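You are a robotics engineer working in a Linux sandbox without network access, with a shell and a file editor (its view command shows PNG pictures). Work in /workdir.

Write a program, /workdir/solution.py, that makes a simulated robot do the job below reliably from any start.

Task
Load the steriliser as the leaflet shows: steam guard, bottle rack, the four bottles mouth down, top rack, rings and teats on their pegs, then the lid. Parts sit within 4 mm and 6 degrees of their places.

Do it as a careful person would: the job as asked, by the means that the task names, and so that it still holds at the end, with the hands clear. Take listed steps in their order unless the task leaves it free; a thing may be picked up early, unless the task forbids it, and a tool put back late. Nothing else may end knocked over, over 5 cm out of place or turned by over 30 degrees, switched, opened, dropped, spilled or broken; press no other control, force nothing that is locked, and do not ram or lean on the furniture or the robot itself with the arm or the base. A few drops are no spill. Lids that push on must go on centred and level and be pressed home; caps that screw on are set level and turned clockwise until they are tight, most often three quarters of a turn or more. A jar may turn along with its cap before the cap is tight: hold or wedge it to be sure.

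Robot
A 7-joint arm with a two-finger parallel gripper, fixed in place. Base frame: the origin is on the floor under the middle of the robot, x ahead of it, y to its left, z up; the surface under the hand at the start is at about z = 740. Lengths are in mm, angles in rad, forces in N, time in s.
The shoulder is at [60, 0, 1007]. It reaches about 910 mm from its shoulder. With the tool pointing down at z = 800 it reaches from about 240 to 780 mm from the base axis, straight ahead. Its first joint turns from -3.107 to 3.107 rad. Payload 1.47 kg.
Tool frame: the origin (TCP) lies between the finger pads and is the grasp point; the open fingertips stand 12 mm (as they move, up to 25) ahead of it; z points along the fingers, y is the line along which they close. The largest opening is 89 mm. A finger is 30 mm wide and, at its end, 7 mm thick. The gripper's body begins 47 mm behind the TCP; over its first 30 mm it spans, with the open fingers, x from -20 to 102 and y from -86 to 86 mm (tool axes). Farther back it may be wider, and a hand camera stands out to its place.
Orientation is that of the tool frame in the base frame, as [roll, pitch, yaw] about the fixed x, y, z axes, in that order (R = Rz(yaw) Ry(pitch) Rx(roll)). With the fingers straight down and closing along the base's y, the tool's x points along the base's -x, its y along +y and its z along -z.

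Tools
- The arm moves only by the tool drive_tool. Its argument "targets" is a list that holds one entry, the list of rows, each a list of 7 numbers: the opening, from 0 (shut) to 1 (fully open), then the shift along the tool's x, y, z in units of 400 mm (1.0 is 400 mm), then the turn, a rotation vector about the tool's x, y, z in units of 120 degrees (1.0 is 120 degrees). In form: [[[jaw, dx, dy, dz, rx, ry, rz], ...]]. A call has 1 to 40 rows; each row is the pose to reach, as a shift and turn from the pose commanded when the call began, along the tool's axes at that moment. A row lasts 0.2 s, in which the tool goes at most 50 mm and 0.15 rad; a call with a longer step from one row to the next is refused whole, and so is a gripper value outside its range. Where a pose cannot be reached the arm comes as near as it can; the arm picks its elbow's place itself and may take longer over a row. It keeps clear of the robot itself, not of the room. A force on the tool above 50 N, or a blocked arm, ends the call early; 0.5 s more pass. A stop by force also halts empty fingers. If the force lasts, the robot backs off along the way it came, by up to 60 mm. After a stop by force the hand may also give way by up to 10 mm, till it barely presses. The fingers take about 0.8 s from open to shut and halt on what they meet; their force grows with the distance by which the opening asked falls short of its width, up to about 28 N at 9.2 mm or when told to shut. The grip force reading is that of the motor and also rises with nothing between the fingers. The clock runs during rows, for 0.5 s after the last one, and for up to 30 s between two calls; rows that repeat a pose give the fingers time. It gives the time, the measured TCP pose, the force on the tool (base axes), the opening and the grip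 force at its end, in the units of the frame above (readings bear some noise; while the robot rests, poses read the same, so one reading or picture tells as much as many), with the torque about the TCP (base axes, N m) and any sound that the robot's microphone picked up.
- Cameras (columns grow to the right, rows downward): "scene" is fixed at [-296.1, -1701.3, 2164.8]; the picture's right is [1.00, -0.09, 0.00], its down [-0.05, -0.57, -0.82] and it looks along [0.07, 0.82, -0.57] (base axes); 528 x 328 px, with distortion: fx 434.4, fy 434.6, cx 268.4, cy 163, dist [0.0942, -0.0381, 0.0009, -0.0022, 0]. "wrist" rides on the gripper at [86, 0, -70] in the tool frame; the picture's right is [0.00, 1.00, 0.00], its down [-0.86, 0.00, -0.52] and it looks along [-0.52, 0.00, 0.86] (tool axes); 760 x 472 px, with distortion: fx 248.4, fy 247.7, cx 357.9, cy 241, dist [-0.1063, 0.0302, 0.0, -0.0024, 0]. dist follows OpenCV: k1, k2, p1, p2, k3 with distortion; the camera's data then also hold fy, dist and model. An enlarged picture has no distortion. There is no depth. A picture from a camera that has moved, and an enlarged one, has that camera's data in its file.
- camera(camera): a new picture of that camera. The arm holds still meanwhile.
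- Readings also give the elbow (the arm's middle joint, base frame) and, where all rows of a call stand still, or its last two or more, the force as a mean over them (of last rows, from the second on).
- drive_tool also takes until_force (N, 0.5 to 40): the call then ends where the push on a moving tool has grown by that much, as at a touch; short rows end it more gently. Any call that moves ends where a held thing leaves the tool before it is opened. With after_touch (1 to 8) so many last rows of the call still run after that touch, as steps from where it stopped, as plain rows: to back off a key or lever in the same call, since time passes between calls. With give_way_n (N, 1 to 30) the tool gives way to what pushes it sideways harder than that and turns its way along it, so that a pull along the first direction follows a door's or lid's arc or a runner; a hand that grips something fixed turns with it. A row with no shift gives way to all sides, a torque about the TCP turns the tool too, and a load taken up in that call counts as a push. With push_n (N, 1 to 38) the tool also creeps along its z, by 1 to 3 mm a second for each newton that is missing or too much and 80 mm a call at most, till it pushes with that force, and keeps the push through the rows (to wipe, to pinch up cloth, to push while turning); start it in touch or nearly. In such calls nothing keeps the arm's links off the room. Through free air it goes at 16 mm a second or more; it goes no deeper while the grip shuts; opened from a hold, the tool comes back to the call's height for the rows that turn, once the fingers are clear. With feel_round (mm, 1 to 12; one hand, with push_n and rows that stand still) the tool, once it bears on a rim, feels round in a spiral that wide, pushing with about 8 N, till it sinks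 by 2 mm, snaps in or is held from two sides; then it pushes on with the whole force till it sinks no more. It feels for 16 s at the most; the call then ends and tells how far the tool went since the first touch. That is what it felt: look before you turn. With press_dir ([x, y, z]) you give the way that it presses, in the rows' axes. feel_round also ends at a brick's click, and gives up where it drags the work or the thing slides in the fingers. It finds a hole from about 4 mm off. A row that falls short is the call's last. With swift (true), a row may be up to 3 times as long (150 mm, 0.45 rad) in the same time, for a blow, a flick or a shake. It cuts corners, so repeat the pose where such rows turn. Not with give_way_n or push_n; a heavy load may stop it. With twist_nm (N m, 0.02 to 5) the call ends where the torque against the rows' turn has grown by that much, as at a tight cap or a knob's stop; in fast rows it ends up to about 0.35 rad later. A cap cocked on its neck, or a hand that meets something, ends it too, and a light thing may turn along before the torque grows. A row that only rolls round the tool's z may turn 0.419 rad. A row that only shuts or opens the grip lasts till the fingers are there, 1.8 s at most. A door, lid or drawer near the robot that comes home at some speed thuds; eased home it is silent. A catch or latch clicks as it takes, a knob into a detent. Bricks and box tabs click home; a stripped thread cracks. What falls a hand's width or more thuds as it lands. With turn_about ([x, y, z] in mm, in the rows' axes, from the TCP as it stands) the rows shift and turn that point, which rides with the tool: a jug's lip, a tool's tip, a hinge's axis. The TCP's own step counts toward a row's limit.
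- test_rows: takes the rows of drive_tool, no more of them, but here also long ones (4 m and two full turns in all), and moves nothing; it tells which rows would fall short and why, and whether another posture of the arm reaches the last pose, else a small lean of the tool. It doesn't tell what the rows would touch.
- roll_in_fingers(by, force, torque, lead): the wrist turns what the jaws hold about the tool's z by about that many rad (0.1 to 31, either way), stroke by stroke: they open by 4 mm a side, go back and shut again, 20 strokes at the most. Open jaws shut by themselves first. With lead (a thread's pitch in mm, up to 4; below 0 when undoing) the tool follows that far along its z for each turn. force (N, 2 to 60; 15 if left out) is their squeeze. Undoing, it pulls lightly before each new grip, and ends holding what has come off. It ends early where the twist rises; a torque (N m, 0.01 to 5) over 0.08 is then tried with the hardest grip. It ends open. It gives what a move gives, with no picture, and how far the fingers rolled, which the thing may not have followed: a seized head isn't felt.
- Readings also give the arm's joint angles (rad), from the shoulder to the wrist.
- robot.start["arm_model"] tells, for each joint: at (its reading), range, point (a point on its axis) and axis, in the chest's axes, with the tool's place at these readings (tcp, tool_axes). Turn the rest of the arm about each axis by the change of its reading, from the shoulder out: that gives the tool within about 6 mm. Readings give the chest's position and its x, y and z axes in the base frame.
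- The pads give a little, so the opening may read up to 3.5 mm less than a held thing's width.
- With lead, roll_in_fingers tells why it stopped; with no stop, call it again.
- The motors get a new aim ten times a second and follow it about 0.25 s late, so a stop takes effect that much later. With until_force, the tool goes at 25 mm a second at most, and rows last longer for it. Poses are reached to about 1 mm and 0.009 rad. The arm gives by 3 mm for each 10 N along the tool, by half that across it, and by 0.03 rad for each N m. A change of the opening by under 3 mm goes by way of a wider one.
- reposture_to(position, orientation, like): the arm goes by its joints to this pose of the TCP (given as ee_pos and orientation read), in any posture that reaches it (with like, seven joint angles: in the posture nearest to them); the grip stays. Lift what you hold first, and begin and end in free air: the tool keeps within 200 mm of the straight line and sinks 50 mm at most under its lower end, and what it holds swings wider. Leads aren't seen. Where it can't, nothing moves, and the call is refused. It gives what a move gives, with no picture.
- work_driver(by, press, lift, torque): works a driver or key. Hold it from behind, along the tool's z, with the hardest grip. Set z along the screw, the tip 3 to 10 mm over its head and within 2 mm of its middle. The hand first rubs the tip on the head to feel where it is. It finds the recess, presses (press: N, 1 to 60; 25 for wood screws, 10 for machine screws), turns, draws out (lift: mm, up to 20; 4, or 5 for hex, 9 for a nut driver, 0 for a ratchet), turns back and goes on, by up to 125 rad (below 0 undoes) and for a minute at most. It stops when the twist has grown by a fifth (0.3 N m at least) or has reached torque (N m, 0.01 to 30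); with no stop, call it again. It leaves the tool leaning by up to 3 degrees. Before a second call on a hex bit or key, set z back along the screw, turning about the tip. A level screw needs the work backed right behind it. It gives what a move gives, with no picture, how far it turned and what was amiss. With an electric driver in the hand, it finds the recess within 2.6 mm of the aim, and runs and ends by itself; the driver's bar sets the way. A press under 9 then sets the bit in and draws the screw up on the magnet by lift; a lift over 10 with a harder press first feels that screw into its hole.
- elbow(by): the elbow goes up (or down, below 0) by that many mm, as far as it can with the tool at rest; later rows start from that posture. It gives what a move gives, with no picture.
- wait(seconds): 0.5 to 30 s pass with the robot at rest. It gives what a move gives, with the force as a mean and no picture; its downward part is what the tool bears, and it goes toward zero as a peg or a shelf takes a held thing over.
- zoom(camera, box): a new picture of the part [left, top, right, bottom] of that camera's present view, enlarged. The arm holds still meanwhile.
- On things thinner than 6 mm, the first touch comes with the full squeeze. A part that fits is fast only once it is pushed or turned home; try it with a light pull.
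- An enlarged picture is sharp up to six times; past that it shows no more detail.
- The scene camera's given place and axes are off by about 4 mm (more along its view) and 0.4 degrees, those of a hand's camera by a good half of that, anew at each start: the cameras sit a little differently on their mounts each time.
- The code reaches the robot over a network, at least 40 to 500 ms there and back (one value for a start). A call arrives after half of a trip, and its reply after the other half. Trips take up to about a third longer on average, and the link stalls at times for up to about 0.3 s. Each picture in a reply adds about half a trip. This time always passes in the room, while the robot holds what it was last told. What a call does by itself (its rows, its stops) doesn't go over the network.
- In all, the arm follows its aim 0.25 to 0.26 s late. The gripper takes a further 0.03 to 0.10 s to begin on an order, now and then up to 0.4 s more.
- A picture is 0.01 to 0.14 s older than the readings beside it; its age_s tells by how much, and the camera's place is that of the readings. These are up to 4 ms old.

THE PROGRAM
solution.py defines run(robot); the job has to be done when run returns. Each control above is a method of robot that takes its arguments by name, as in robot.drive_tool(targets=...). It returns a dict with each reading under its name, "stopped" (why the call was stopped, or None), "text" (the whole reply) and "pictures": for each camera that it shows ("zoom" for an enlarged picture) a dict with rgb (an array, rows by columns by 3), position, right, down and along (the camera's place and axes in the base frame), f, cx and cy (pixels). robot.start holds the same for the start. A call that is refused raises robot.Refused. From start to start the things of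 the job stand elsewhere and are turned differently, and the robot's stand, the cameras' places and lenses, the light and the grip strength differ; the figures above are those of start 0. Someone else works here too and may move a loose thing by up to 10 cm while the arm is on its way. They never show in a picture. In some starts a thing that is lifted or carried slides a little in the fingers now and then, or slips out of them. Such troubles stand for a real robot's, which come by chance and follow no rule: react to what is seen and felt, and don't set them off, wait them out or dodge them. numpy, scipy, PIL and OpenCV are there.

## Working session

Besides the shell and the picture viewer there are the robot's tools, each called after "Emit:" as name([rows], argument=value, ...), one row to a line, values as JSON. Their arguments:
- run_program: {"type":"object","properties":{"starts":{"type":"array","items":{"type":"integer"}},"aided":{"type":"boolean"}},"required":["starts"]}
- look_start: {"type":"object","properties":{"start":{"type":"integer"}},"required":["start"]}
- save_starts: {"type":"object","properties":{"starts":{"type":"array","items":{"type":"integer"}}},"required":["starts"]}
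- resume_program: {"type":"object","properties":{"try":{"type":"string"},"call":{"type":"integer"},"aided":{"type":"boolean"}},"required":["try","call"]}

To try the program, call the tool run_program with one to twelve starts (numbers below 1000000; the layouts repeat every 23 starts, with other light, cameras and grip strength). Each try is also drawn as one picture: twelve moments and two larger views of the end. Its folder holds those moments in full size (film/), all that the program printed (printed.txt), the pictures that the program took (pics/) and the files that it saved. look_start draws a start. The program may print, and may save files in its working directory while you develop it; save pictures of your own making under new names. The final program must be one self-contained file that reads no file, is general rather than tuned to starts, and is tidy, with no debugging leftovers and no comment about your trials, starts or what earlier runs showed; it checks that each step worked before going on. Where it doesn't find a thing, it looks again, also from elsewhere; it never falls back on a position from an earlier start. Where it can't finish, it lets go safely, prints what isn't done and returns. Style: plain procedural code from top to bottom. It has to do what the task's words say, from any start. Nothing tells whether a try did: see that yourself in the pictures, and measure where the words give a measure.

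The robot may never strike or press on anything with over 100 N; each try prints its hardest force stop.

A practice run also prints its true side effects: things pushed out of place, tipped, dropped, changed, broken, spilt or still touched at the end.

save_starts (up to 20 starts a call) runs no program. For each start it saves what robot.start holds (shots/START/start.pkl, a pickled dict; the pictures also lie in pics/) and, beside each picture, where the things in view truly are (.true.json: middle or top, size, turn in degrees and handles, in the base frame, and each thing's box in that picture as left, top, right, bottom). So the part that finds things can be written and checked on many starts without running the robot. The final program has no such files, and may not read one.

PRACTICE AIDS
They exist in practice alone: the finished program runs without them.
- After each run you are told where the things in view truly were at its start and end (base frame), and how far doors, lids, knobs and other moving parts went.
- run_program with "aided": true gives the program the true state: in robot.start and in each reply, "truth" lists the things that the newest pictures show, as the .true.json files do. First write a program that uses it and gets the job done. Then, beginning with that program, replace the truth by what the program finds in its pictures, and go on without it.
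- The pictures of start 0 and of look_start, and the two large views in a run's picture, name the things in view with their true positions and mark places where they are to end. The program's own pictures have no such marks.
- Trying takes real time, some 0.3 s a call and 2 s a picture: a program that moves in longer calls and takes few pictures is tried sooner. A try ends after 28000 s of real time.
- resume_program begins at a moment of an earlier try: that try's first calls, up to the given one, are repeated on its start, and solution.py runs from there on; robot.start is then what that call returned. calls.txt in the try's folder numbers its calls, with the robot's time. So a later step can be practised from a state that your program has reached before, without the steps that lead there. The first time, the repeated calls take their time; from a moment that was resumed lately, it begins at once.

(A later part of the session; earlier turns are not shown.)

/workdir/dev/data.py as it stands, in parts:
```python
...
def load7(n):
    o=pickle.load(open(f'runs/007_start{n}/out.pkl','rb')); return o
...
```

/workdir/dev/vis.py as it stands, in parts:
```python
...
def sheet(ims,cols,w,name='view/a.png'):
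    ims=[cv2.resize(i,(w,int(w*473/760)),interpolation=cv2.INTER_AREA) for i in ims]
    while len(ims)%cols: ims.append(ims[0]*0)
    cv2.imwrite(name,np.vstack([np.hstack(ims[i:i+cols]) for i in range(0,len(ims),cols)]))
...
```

```bash
cd /workdir && cat src/t_aided.py; cat dev/vis.py dev/data.py
```

```text
import pickle, time
np.set_printoptions(precision=1, suppress=True, linewidth=200)
NAMES={'steriliser base':'base','steam guard':'guard','bottle rack':'rack','top rack':'top rack','steriliser lid':'lid','washed bottle':'bottle','washed ring':'ring','washed teat':'teat'}
LOG=[]; META=[]
def log(*a): LOG.append(' '.join(str(x) for x in a))
def truth_things(tr):
    out=[]
    for t in tr or []:
        if t['name'] in NAMES:
            k=NAMES[t['name']]; c=t['centre']
            out.append(dict(kind=k,pose=shift(c[0],c[1],t['foot_top_z'][0])@turn(z=t['yaw']),tilt=t['tilt'],centre=np.array(c)))
    return out
def snap(job,tag,pts=None):
    box=[0,0,760,472]
    if pts is not None:
        d=carry(np.linalg.inv(tool_pose(job)@CAMERA),pts); xy=d[:,:2]/np.maximum(d[:,2:],20); r2=np.minimum((xy**2).sum(1),3)[:,None]
        uv=xy*(1-0.1063*r2+0.0302*r2*r2)*248+[357.9,241]; lo=np.clip(uv.min(0),0,[760,472]); hi=np.clip(uv.max(0),0,[760,472])
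        h=min(236,max((hi-lo)[0]/1.61,(hi-lo)[1])/2*1.15+16); h=max(h,40); c=np.clip((lo+hi)/2,[h*1.61,h],[760-h*1.61,472-h]); box=[int(c[0]-h*1.61),int(c[1]-h),int(c[0]+h*1.61),int(c[1]+h)]
    r=job['robot'].zoom(camera='wrist',box=box); pic=dict(r['pictures']['zoom']); rgb=pic.pop('rgb')
    cv2.imwrite('p%03d_%s.png'%(len(META),tag.replace(' ','')),rgb[:,:,::-1])
    META.append(dict(tag=tag,pic=pic,tool=tool_pose(job),opening=job['reading']['opening'],truth=r.get('truth'),grip=job['grip'] if job['held'] else None))
    return truth_things(r.get('truth'))
def update(job,thing,tt):
    c=[t for t in tt if t['kind']==thing['kind']]
    if not c: log('  unseen',thing['kind']); return None
    t=min(c,key=lambda t:gap(t['pose'],thing['pose']))
    if gap(t['pose'],thing['pose'])>120: log('  unseen',thing['kind']); return None
    if gap(t['pose'],thing['pose'])>4: log('  MOVED',thing['kind'],thing['pose'][:3,3],t['pose'][:3,3],'tool',tool_pose(job)[:3,3])
    thing['pose']=t['pose']; return t
def body(thing,pose=None): return carry(thing['pose'] if pose is None else pose,np.vstack(SHAPE[thing['kind']]))
def inhand(job,tag):
    th=job['held']; P=tool_pose(job)@job['grip']; tt=snap(job,tag+' '+th['kind'],body(th,P))
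    c=carry(P,(0,0,HEIGHT[th['kind']]/2)); cs=[t for t in tt if t['kind']==th['kind']]
    if cs:
        t=min(cs,key=lambda t:np.linalg.norm(t['centre']-c)); log('  ',tag,'d',t['centre']-c,'tilt',t['tilt'],'dyaw %.1f'%wrap(yaw_of(t['pose'])-yaw_of(P)),'op',job['reading']['opening'],job['reading']['gripper_force'],job['reading']['wrist_force'])
    return tt
def run(robot):
    try: run2(robot)
    finally:
        open('log.txt','w').write('\n'.join(LOG)+'\n'); pickle.dump(META,open('meta.pkl','wb'))
def run2(robot):
    s=robot.start; chest=shift(*s['chest position']); chest[:3,:3]=np.array(s['chest axes']).T
    job=dict(robot=robot,reading=s,arm=s['arm_model'],chest=chest,shoulder=carry(chest,s['arm_model']['point'][0]),jaw=WIDEST,held=None,grip=None,things=[],ground=np.full(CELLS,TABLE,np.float32))
    P=tool_pose(job); follow(job,[shift(z=1130-P[2,3])@P])
    view=lambda a: shift(*job['shoulder'][:2])@turn(z=a)@shift(430,0,1150)@attitude(0,27)
    g=view(-30); job['reading']=robot.reposture_to(position=g[:3,3].tolist(),orientation=Rotation.from_matrix(g[:3,:3]).as_euler('xyz').tolist(),like=solve_arm(job,g).tolist())
    for a in (-30,0,30,60,85):
        if a!=-30: travel(job,view(a))
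        rest(job)
        for t in snap(job,'ov'):
            if not any(o['kind']==t['kind'] and gap(o['pose'],t['pose'])<10 for o in job['things']): job['things'].append(t)
    B=one(job,'base')
    for dpsi,th,dist in ((0,31,380),(75,20,270),(-75,20,270),(0,0,250),(0,45,280)):
        g=shift(*B['pose'][:2,3],790)@attitude(bearing(job,B['pose'])[0]+dpsi,th)@shift(*-CAMERA[:3,3]-dist*CAMERA[:3,2])
        if solve_arm(job,g) is None: continue
        travel(job,g); rest(job); update(job,B,snap(job,'cal',body(B)))
    for kind,(on,seats,entry) in SEATS.items():
        todo=[t for t in job['things'] if t['kind']==kind]; S=one(job,on)
        for th,seat in zip(todo,seats):
            for attempt in range(3):
                t0=time.time(); T=plan_pick(job,th,S['pose']@seat)
                if T is None: log('NO PLAN',kind); break
                log(kind,'at',th['pose'][:3,3],'r %.0f twist %.0f lean %.0f plan %.1fs t=%.0f'%(bearing(job,T)[1],wrap(yaw_of(T)-bearing(job,T)[0]),np.degrees(np.arcsin(T[2,0])),time.time()-t0,job['reading']['time_s']))
                w,lo,op=GRIP[kind]; job['jaw']=WIDEST
                st=travel(job,shift(z=HEIGHT[kind]-lo+45)@T)
                if st: log('  STOP travel',st)
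                rest(job); old=th['pose']; t=update(job,th,snap(job,'hover '+kind,body(th)))
                if t is not None and t['tilt']>5: log('  TILTED',t['tilt'],t['centre']); break
                if gap(old,th['pose'])>3: continue
                job['jaw']=op; U=shift(z=HEIGHT[kind]-lo+6)@T; follow(job,[U]); settle(job,U)
                st=follow(job,[T],4,until_force=4)
                if st: log('  STOP down',st)
                settle(job,T); update(job,th,snap(job,'around '+kind,body(th)))
                if gap(old,th['pose'])>3: follow(job,[U]); continue
                set_jaw(job,0); rest(job); job['held']=th; job['grip']=np.linalg.inv(tool_pose(job))@th['pose']
                inhand(job,'shut')
                st=follow(job,[shift(z=25)@tool_pose(job)],10)
                goal=seat_stance(job,seat_maps(job,th),kind,S['pose']@seat,np.linalg.inv(job['grip']))[1]
                if not st:
                    inhand(job,'lifted')
                    st=travel(job,shift(z=entry+30)@goal)
                if st:
                    log('  STOP carry',st,'tool',tool_pose(job)[:3,3],'from',th['pose'][:3,3],'t',job['reading']['time_s']); rest(job); inhand(job,'lost'); job['held']=None
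                    job['jaw']=WIDEST; follow(job,[shift(z=60)@tool_pose(job)]); rest(job); t=update(job,th,snap(job,'lost'))
                    if t: log('  lies',t['centre'],t['tilt'])
                    continue
                rest(job); inhand(job,'above'); update(job,S,snap(job,'wide '+kind))
                goal=seat_stance(job,seat_maps(job,th),kind,S['pose']@seat,np.linalg.inv(job['grip']))[1]
                U=shift(z=entry+4)@goal; follow(job,[U],15); settle(job,U,job['grip'][:3,3],0.4)
                e1=carry(tool_pose(job),job['grip'][:3,3])-carry(U,job['grip'][:3,3])
                st=follow(job,[shift(z=8)@goal],4,until_force=4) if entry>12 else None
                if not st: st=follow(job,[shift(z=-3)@goal],1.5,until_force=4)
                log('  e1',e1,'seat',carry(tool_pose(job),job['grip'][:3,3])-carry(goal,job['grip'][:3,3]),job['reading']['wrist_force'],(st or '')[:30])
                inhand(job,'seated')
                th['pose']=tool_pose(job)@job['grip']; set_jaw(job,w+9); job['held']=None
                st=follow(job,[shift(z=HEIGHT[kind]-lo+15)@tool_pose(job)],10)
                job['jaw']=WIDEST; follow(job,[shift(z=50)@tool_pose(job)]); rest(job)
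                tt=snap(job,'after '+kind,np.vstack([body(th),body(S)])); t=update(job,th,tt); update(job,S,tt)
                if t: log('  placed',(np.linalg.inv(S['pose']@seat)@th['pose'])[:3,3],'tilt',t['tilt'],'yaw %.0f'%wrap(yaw_of(th['pose'])-yaw_of(S['pose']),90),st or '')
                break
from data import *
import types
S=types.ModuleType('S')
exec(compile(''.join(open('src/'+f).read() for f in sorted(os.listdir('src')) if f[0] in 'abcdefg'),'core','exec'),S.__dict__)
globals().update({k:v for k,v in S.__dict__.items() if not k.startswith('__')})
def tthings(tr):
    out=[]
    for t in tr or []:
        if t['name'] in NAMES:
            k=NAMES[t['name']]; c=t['centre']
            out.append(dict(kind=k,pose=shift(c[0],c[1],t['foot_top_z'][0])@turn(z=t['yaw']),tilt=t['tilt'],centre=np.array(c)))
    return out
def mkjob(n,wide):
    s=pickle.load(open(f'shots/{n}/start.pkl','rb')); chest=shift(*s['chest position']); chest[:3,:3]=np.array(s['chest axes']).T
    job=dict(robot=types.SimpleNamespace(start=s),reading=s,arm=s['arm_model'],chest=chest,shoulder=carry(chest,s['arm_model']['point'][0]),jaw=WIDEST,held=None,grip=None,things=[],skew=np.eye(4),table=740.)
    job['mount']=np.linalg.inv(tool_pose(job))@view_of(s['pictures']['wrist']); job['mounts']=[job['mount']]
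    w=wide[450:465,300:420].reshape(-1,3).mean(0); job['cast']=(w/w[1]).astype(np.float32)
    return job
def pic8(job,m): return make_picture(job,dict(m['pic'],rgb=rgb(m)),m['tool'],m['opening'])
def draw(job,pic,kind,pose,hidden=(),gain=1.5,im=None):
    clear=pic['clear'].copy()
    for p in hidden: cover(job,pic,clear,p)
    if im is None:
        im=np.clip(pic['rgb'][:,:,::-1]*gain,0,255).astype(np.uint8).copy()
        cv2.drawContours(im,cv2.findContours(clear,cv2.RETR_LIST,1)[0],-1,(255,128,0),1)
    P,N,Q,good=find_edges(job,pic,kind,pose,clear,2.5)
    if len(P):
        uv=project(job,pic,carry(pose,P))
        for p,q,g in zip(uv,Q,good): cv2.circle(im,(int(p[0]*8),int(p[1]*8)),10,(0,255,0) if g and np.linalg.norm(p-q)<1.5 else (0,0,255),-1,cv2.LINE_AA,3)
    return im
def sheet(ims,cols,w,name='view/a.png'):
    ims=[cv2.resize(i,(w,int(w*473/760)),interpolation=cv2.INTER_AREA) for i in ims]
    while len(ims)%cols: ims.append(ims[0]*0)
    cv2.imwrite(name,np.vstack([np.hstack(ims[i:i+cols]) for i in range(0,len(ims),cols)]))
def cal8(n,M):
    job=mkjob(n,rgb(M[1])); [pic8(job,m) for m in M[:5]]; C=[m for m in M if m['tag']=='cal']; B=[t for t in tthings(C[0]['truth']) if t['kind']=='base'][0]
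    pose,q,job['skew']=fit(job,[pic8(job,m) for m in C],'base',B['pose']@shift(2,2,0),(5,5,1,0,0,3),10,skew_spread=(4,4,5,.5,.5,.5))
    return job,pose,q,B['pose']
def pic7(job,p): return make_picture(job,p,tool_pose(dict(reading=p['reading'])),88.8)
import sys,glob,pickle,json,os
sys.path.insert(0,'.')
import numpy as np, cv2
np.set_printoptions(precision=2, suppress=True, linewidth=200)
NAMES={'steriliser base':'base','steam guard':'guard','bottle rack':'rack','top rack':'top rack','steriliser lid':'lid','washed bottle':'bottle','washed ring':'ring','washed teat':'teat'}
def load7(n):
    o=pickle.load(open(f'runs/007_start{n}/out.pkl','rb')); return o
def load8(d):
    M=pickle.load(open(f'runs/{d}/meta.pkl','rb'))
    for i,m in enumerate(M): m['file']=glob.glob(f'runs/{d}/p{i:03d}_*')[0]
    return M
def rgb(m): return cv2.imread(m['file'])[:,:,::-1].copy()
```

```bash
cd /workdir; cat dev/t7.py dev/t6.py dev/t5.py dev/t2.py dev/moves.py; ls runs/008_start0 | head -20; cat runs/008_start0/log.txt | head -60
```

```text
from dim2 import *
D={k:[] for k in ('leaflet','rack tray','draining tray')}
for n in range(12):
    o=load7(n); job=mkjob(n,o['ov3']['rgb']); P=[pic7(job,o['ov%d'%k]) for k in range(5)]; C=[pic7(job,p) for k,p in o.items() if k.startswith('base')]
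    B=[t for t in tthings(o['base0']['truth']) if t['kind']=='base'][0]['pose']; job['skew']=fit(job,C,'base',B,(5,5,1,0,0,3),10,skew_spread=(4,4,5,.5,.5,.5))[2]
    out=[]
    for kind in D:
        F=sweep(job,P,kind,(400,150,740),650,2); R=[fit(job,P,kind,F[0][1]@turn(z=a),(8,8,0,0,0,3),10) for a in ((0,180) if kind[0]=='d' else (0,))]
        p=max(R,key=lambda r:r[1])[0]; out.append('%s %.2f/%.2f q%s %s %.0f'%(kind[:4],F[0][0],F[-1][0],[round(float(r[1]),2) for r in R],p[:2,3].round(),yaw_of(p)))
        D[kind]+=[[job,pic,p] for pic in P[1:4]]
    print(n,*out)
fn=lambda d:([np.vstack([oblong(d['x'],d['y'],d['c'],z) for z in (0,d['z'])])]+(pg:=[lathe((d['r'],4),(d['r2'],64),x=x*d['p'],y=d['py']) for x in (-1.5,-.5,.5,1.5)]),[(g,0) for g in pg])
o1=tune('draining tray',D['draining tray'][::2],fn,dict(x=160,y=130,c=10,z=10,r=16,r2=4,p=78,py=88),reach=(6,4,2))
fn=lambda d:([np.vstack([oblong(d['x'],d['y'],d['c'],z) for z in (0,d['z'])])],[])
o2=tune('rack tray',D['rack tray'][::2],fn,dict(x=175,y=185,c=10,z=10),reach=(6,4,2))
fn=lambda d:([np.array([[x,y,z] for x in (-d['x'],d['x']) for y,z in ((0,0),(d['y'],d['z']))])],[])
o3=tune('leaflet',D['leaflet'][::2],fn,dict(x=210,y=135,z=265),fixed=('z',),reach=(15,8,4,2))
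sheet([draw(j,p,k,x,gain=110/p['rgb'].mean()) for k,o in (('draining tray',o1),('leaflet',o3)) for j,p,x,*_ in o[1:8:3]],3,600)
from vis import *
for n in range(12):
    o=load7(n); job=mkjob(n,o['ov1']['rgb']); P=[pic7(job,o['ov%d'%k]) for k in range(5)]
    T=[]
    for p in o.values():
        for t in tthings(p['truth']):
            if not any(u['kind']==t['kind'] and gap(u['pose'],t['pose'])<10 for u in T): T.append(t)
    F=sweep(job,P,'bottle',(400,150),650,4)
    for t in T:
        if t['kind']=='bottle' and min(gap(t['pose'],p) for _,p in F)>10:
            print(n,t['pose'][:3,3],np.round(bearing(job,t['pose'])),[(round(float(s),2),round(gap(p,t['pose']))) for s,p in sweep(job,P,'bottle',t['pose'][:2,3],30,2)],[int(read(p['clear'],project(job,p,carry(t['pose'],[[[0,0,112]]])))[0,0]) for p in P])
    ch=lambda c:(np.log([c[0]/c[1],c[2]/c[1]])*100).round()
    C=[pic7(job,p) for k,p in o.items() if k.startswith('base')]; B=[t for t in T if t['kind']=='base'][0]['pose']
    if n in(0,3,8,10): print(n,'body',[ch(p['rgb'][450:465,300:420].mean((0,1))).tolist() for p in P],'base',[ch(np.median(read(p['rgb'],project(job,p,carry(B,circle(55,50)))[None])[0],0)).tolist() for p in P[1:3]+C[:2]])
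from vis import *
import time
kinds=sys.argv[1].split(',')
for n in range(12):
    o=load7(n); job=mkjob(n,o['ov1']['rgb']); P=[pic7(job,o['ov%d'%k]) for k in range(5)]; C=[pic7(job,p) for k,p in o.items() if k.startswith('base')]
    T=[]
    for p in o.values():
        for t in tthings(p['truth']):
            if not any(u['kind']==t['kind'] and gap(u['pose'],t['pose'])<10 for u in T): T.append(t)
    B=[t for t in T if t['kind']=='base'][0]['pose']; job['skew']=fit(job,C,'base',B,(5,5,1,0,0,3),10,skew_spread=(4,4,5,.5,.5,.5))[2]
    for kind in kinds:
        t0=time.time(); many=kind in('bottle','ring','teat'); out=[]
        for sc,pose in sweep(job,P,kind,(400,150),650,7 if many else 3):
            sq=CONTOURS[kind][2]>0; pose=shift(z=2*(kind in SEATS))@pose; p,q,_=fit(job,P,kind,pose,(8,8,0,0,0,4*sq),8)
            d=[gap(t['pose'],p) for t in T if t['kind']==kind]
            out.append('%.2f/%.2f%s'%(sc,q,'(%.0f)'%min(d) if d and min(d)<15 else '' if d else str(p[:2,3].round())+'%.0f'%yaw_of(p)))
        print(n,kind,*out,'%.1fs'%(time.time()-t0))
from vis import *
rng=np.random.default_rng(0); R={}; ims=[]
for n in (0,1,2,4):
    M=load8(f'008_start{n}'); job,pose,q,B=cal8(n,M)
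    off=pose[:3,3]-B[:3,3]; off[2]=0
    for i,m in enumerate(M):
        tag,_,kind=m['tag'].partition(' ')
        if tag not in ('hover','around','lifted','above','after') or not kind: continue
        T=[t for t in tthings(m['truth']) if t['kind']==kind]
        if not T: continue
        t=min(T,key=lambda t:gap(t['pose'],m['tool'])) if m['grip'] is None else min(T,key=lambda t:np.linalg.norm(t['pose'][:3,3]-(m['tool']@m['grip'])[:3,3]))
        if t['tilt']>3 or gap(t['pose'],m['tool'])>110: continue
        pic=pic8(job,m); sq=kind in SQUARE
        if m['grip'] is None:
            p0=t['pose']@nudge(np.r_[rng.uniform(-3,3,2),0,0,0,rng.uniform(-2,2)*sq]); p,q,_=fit(job,[pic],kind,p0,(8,8,3,0,0,5*sq),8)
        else:
            h=GRIP[kind][1]+8; G=m['tool']@m['grip']; G=G@turn(z=yaw_of(m['tool'])-yaw_of(G)) if not sq else G
            if np.linalg.norm(G[:3,3]-t['pose'][:3,3])>10: continue
            p0=G@shift(z=h)@nudge(np.r_[rng.uniform(-2,2),0,rng.uniform(-2,2),0,rng.uniform(-3,3),0])@shift(z=-h)
            p,q,_=fit(job,[pic],kind,p0,(4,1,4,1,6,2*sq) if not sq else (4,4,4,5,5,3),8,pivot=h)
        e=carry(p,(0,0,HEIGHT[kind]/2))-t['centre']-off
        R.setdefault((kind,tag),[]).append(np.r_[carry(turn(z=-yaw_of(m['tool'])),e),tilt_of(p),wrap(yaw_of(p)-yaw_of(t['pose']),90)*sq,q])
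        if np.abs(e[:2]).max()>2.5 or q<0.45: print('BAD',n,i,m['tag'],e,q); ims.append(draw(job,pic,kind,p))
for k,v in R.items(): v=np.array(v); print('%-9s%-7s%3d'%(*k,len(v)),'mean',v.mean(0),'sd',v.std(0)[:5].round(1),'qmin %.2f'%v[:,5].min())
if ims: sheet(ims[:12],4,450)
from vis import *
for d in sys.argv[1:]:
    M=load8(d); last=[]
    for i,m in enumerate(M):
        for t in tthings(m['truth']):
            if np.linalg.norm(t['centre']-m['tool'][:3,3])<125 and m['grip'] is not None and t['kind'] in m['tag']: continue
            c=[u for u in last if u['kind']==t['kind'] and np.linalg.norm(u['centre']-t['centre'])<(50 if t['kind'] in('ring','teat','bottle') else 105)]
            if c:
                u=min(c,key=lambda u:np.linalg.norm(u['centre']-t['centre']))
                if np.linalg.norm(u['centre']-t['centre'])>2.5 and not (t['kind'] in m['tag'] and 'after' in m['tag']): print(d[-7:],t['kind'],u['centre'],'->',t['centre'],'between',u['i'],M[u['i']]['tag'],M[u['i']]['tool'][:3,3].round(),i,m['tag'],m['tool'][:3,3].round())
                u.update(t,i=i)
            else: last.append(dict(t,i=i))
calls.txt
film
film.png
log.txt
meta.pkl
p000_ov.png
p001_ov.png
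p002_ov.png
p003_ov.png
p004_ov.png
p005_cal.png
p006_cal.png
p007_cal.png
p008_cal.png
p009_cal.png
p010_hoverguard.png
p011_aroundguard.png
p012_shutguard.png
p013_liftedguard.png
p014_aboveguard.png
guard at [618. 390. 744.] r 681 twist -11 lean 0 plan 0.4s t=42
   shut d [ 0.   0.  -0.5] tilt 0 dyaw 0.0 op 14.0 28.0 [-0.2, 0.0, 0.8]
   lifted d [-0.8 -0.1  0.1] tilt 0 dyaw 0.0 op 14.0 27.8 [-0.1, 0.2, -0.2]
   above d [-0.3 -0.4 -0.3] tilt 0 dyaw 0.1 op 14.0 27.4 [0.1, 0.8, 0.2]
  e1 [ 0.2  1.6 -1.1] seat [-0.  -0.7  0. ] [0.1, 0.4, 1.7] stopped in row 7: the force on
   seated d [ 0.1 -0.4  0.5] tilt 0 dyaw -0.4 op 14.0 28.3 [0.1, 0.4, 1.7]
  placed [ 1.  -0.1  0. ] tilt 0 yaw -30 
rack at [405. 453. 744.] r 569 twist 32 lean 0 plan 0.3s t=74
   shut d [0.  0.  1.2] tilt 0 dyaw 0.0 op 12.1 27.8 [0.1, -0.5, -0.9]
   lifted d [-0.1  0.5  1.1] tilt 0 dyaw 0.0 op 12.1 28.1 [-0.3, -0.5, -0.9]
   above d [ 0.  -0.3  1.2] tilt 0 dyaw 0.2 op 12.1 28.2 [-0.5, 0.8, -1.8]
  e1 [-0.1 -0.2  0.4] seat [-0.2  0.1 -0.1] [0.9, 0.2, -1.4] stopped in row 11: the force o
   seated d [0.2 0.  1.3] tilt 0 dyaw -0.3 op 12.1 28.3 [0.9, 0.2, -1.4]
  placed [-0.  0.  0.] tilt 0 yaw 0 
bottle at [689. 119. 740.] r 640 twist -2 lean 0 plan 0.5s t=104
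   shut d [0. 1. 0.] tilt 0 dyaw 0.0 op 49.6 28.1 [1.2, 0.8, 2.4]
   lifted d [-0.1  0.2  0.4] tilt 0 dyaw 0.0 op 49.6 28.0 [-0.6, -0.1, 0.9]
   above d [-0.7  0.8  0.3] tilt 0 dyaw -0.0 op 49.6 28.1 [-0.2, -0.8, -0.4]
  e1 [-0.3 -0.3  0. ] seat [0.6 0.7 0. ] [-0.1, 0.1, 0.5] stopped in row 7: the force on
   seated d [-0.6  0.  -0. ] tilt 0 dyaw -0.0 op 49.6 27.8 [-0.1, 0.1, 0.5]
  placed [-0.  -0.8  0. ] tilt 0 yaw 24 
bottle at [ 510. -135.  744.] r 470 twist 2 lean 0 plan 0.6s t=144
   shut d [-0.  0.  0.] tilt 0 dyaw 0.0 op 50.1 28.0 [0.5, 0.0, 0.2]
   lifted d [-0.1  0.  -0.4] tilt 0 dyaw 0.0 op 50.1 28.1 [-0.2, 1.2, 0.4]
   above d [-0.4  0.7 -0.7] tilt 0 dyaw 0.2 op 50.1 27.7 [-0.2, 0.1, 0.4]
  e1 [-0.2 -0.2 -0.9] seat [ 0.7 -0.1  0.2] [0.1, 0.0, 0.4] stopped in row 9: the force on
   seated d [-0.4  0.  -0.2] tilt 0 dyaw -0.0 op 50.1 28.0 [0.1, 0.0, 0.4]
  placed [0.  0.2 0. ] tilt 0 yaw -18 
bottle at [ 472. -330.  740.] r 528 twist -2 lean 0 plan 0.6s t=177
   shut d [ 0.  1. -0.] tilt 0 dyaw 0.0 op 49.8 27.4 [-0.6, -0.6, 1.8]
   lifted d [0.2 0.2 0.6] tilt 0 dyaw -0.0 op 49.8 27.7 [-0.3, 0.3, -0.4]
   above d [-1.6 -1.1  0.6] tilt 1 dyaw -0.2 op 49.8 27.7 [0.2, -0.7, 0.3]
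  e1 [0.3 0.6 0.2] seat [-0.5 -0.3  0.1] [-0.9, -0.3, 0.6] stopped in row 7: the force on
   seated d [-1.5 -0.5 -0.1] tilt 1 dyaw -0.1 op 49.8 27.6 [-0.9, -0.3, 0.6]
  placed [-1.  -0.8  0. ] tilt 0 yaw -36 
bottle at [340.  -1. 740.] r 280 twist 1 lean 0 plan 1.4s t=218
   shut d [-0. -0.  0.] tilt 0 dyaw 0.0 op 50.2 27.2 [-0.5, -0.4, -0.4]
   lifted d [ 0.2 -0.1  0. ] tilt 0 dyaw -0.1 op 50.2 27.8 [0.8, -0.1, -0.8]
   above d [ 0.4 -0.6  0.2] tilt 0 dyaw 0.2 op 50.2 27.9 [-0.6, -0.5, -0.7]
  e1 [-0.4  0.1 -1. ] seat [-0.3  0.7  0.1] [0.3, -0.4, -0.3] stopped in row 8: the force on
   seated d [-0.2 -0.7 -0.1] tilt 0 dyaw 0.2 op 50.2 27.9 [0.3, -0.4, -0.3]
  placed [0.  0.2 0. ] tilt 0 yaw -24 
top rack at [422. 628. 744.] r 723 twist 25 lean 20 plan 0.8s t=256
   shut d [ 0. -0.  0.] tilt 0 dyaw 0.0 op 21.8 28.3 [0.4, -0.8, -0.2]
   lifted d [-0.4 -0.1 -0.1] tilt 0 dyaw 0.0 op 21.8 28.4 [0.3, 0.5, -1.8]
   above d [ 0.2 -0.2  0.2] tilt 0 dyaw -0.0 op 21.8 27.7 [0.4, 0.2, -0.8]
  e1 [-0.3  0.8 -1.4] seat [ 0.7  1.1 -0. ] [0.2, -0.6, 0.5] stopped in row 8: the force on
   seated d [ 0.3 -0.   0. ] tilt 0 dyaw -0.1 op 21.8 27.7 [0.2, -0.6, 0.5]
  placed [-0.1 -1.   0. ] tilt 0 yaw 0 
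ring at [693. -35. 740.] r 634 twist -12 lean 0 plan 1.5s t=296
   shut d [-0.   1.   0.5] tilt 0 dyaw 0.0 op 48.7 27.9 [-0.1, 0.1, -0.8]
   lifted d [0.5 0.1 0.5] tilt 0 dyaw 0.0 op 48.7 27.4 [-0.5, 0.2, 1.1]
   above d [-0.   0.2 -0.2] tilt 0 dyaw -0.4 op 48.7 27.5 [-0.2, -0.5, 0.5]
  e1 [ 0.1 -0.2 -0. ] seat [ 0.7  0.5 -1. ] [-0.4, 0.2, 0.5] stopped in row 7: the force on
   seated d [-0.   0.7  0.5] tilt 0 dyaw 0.1 op 48.7 27.8 [-0.4, 0.2, 0.5]
  placed [-0.7 -1.1  0. ] tilt 0 yaw 24 
ring at [347. 141. 740.] r 320 twist -73 lean 0 plan 2.3s t=331
   shut d [-0.  -1.   0.5] tilt 0 dyaw 0.0 op 47.3 27.6 [0.2, -0.3, 0.0]
   lifted d [ 0.3 -0.8  0.2] tilt 0 dyaw 0.0 op 47.3 27.9 [0.5, -0.5, -0.5]
   above d [ 0.7 -0.6 -0.3] tilt 0 dyaw 0.2 op 47.3 27.6 [-0.2, 0.0, -0.5]
```

View /workdir/start0/pics/000_scene.png

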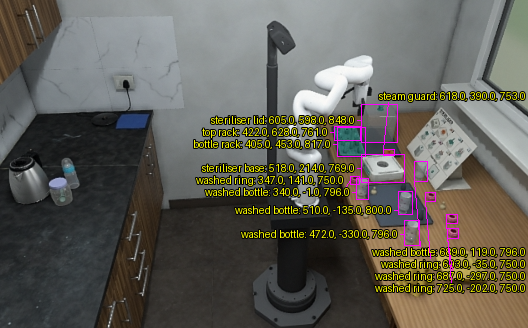

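```bash
cd /workdir && export OMP_NUM_THREADS=1 && cat > dev/t8.py <<'EOF'
from vis import *
ims=[]
for n in (0,5):
    o=load7(n)
    ims+=[o['ov%d'%k]['rgb'][:,:,::-1] for k in range(5)]+[o['base0']['rgb'][:,:,::-1]]
sheet(ims,3,640)
EOF
python dev/t8.py
```

```text
(no output)
```

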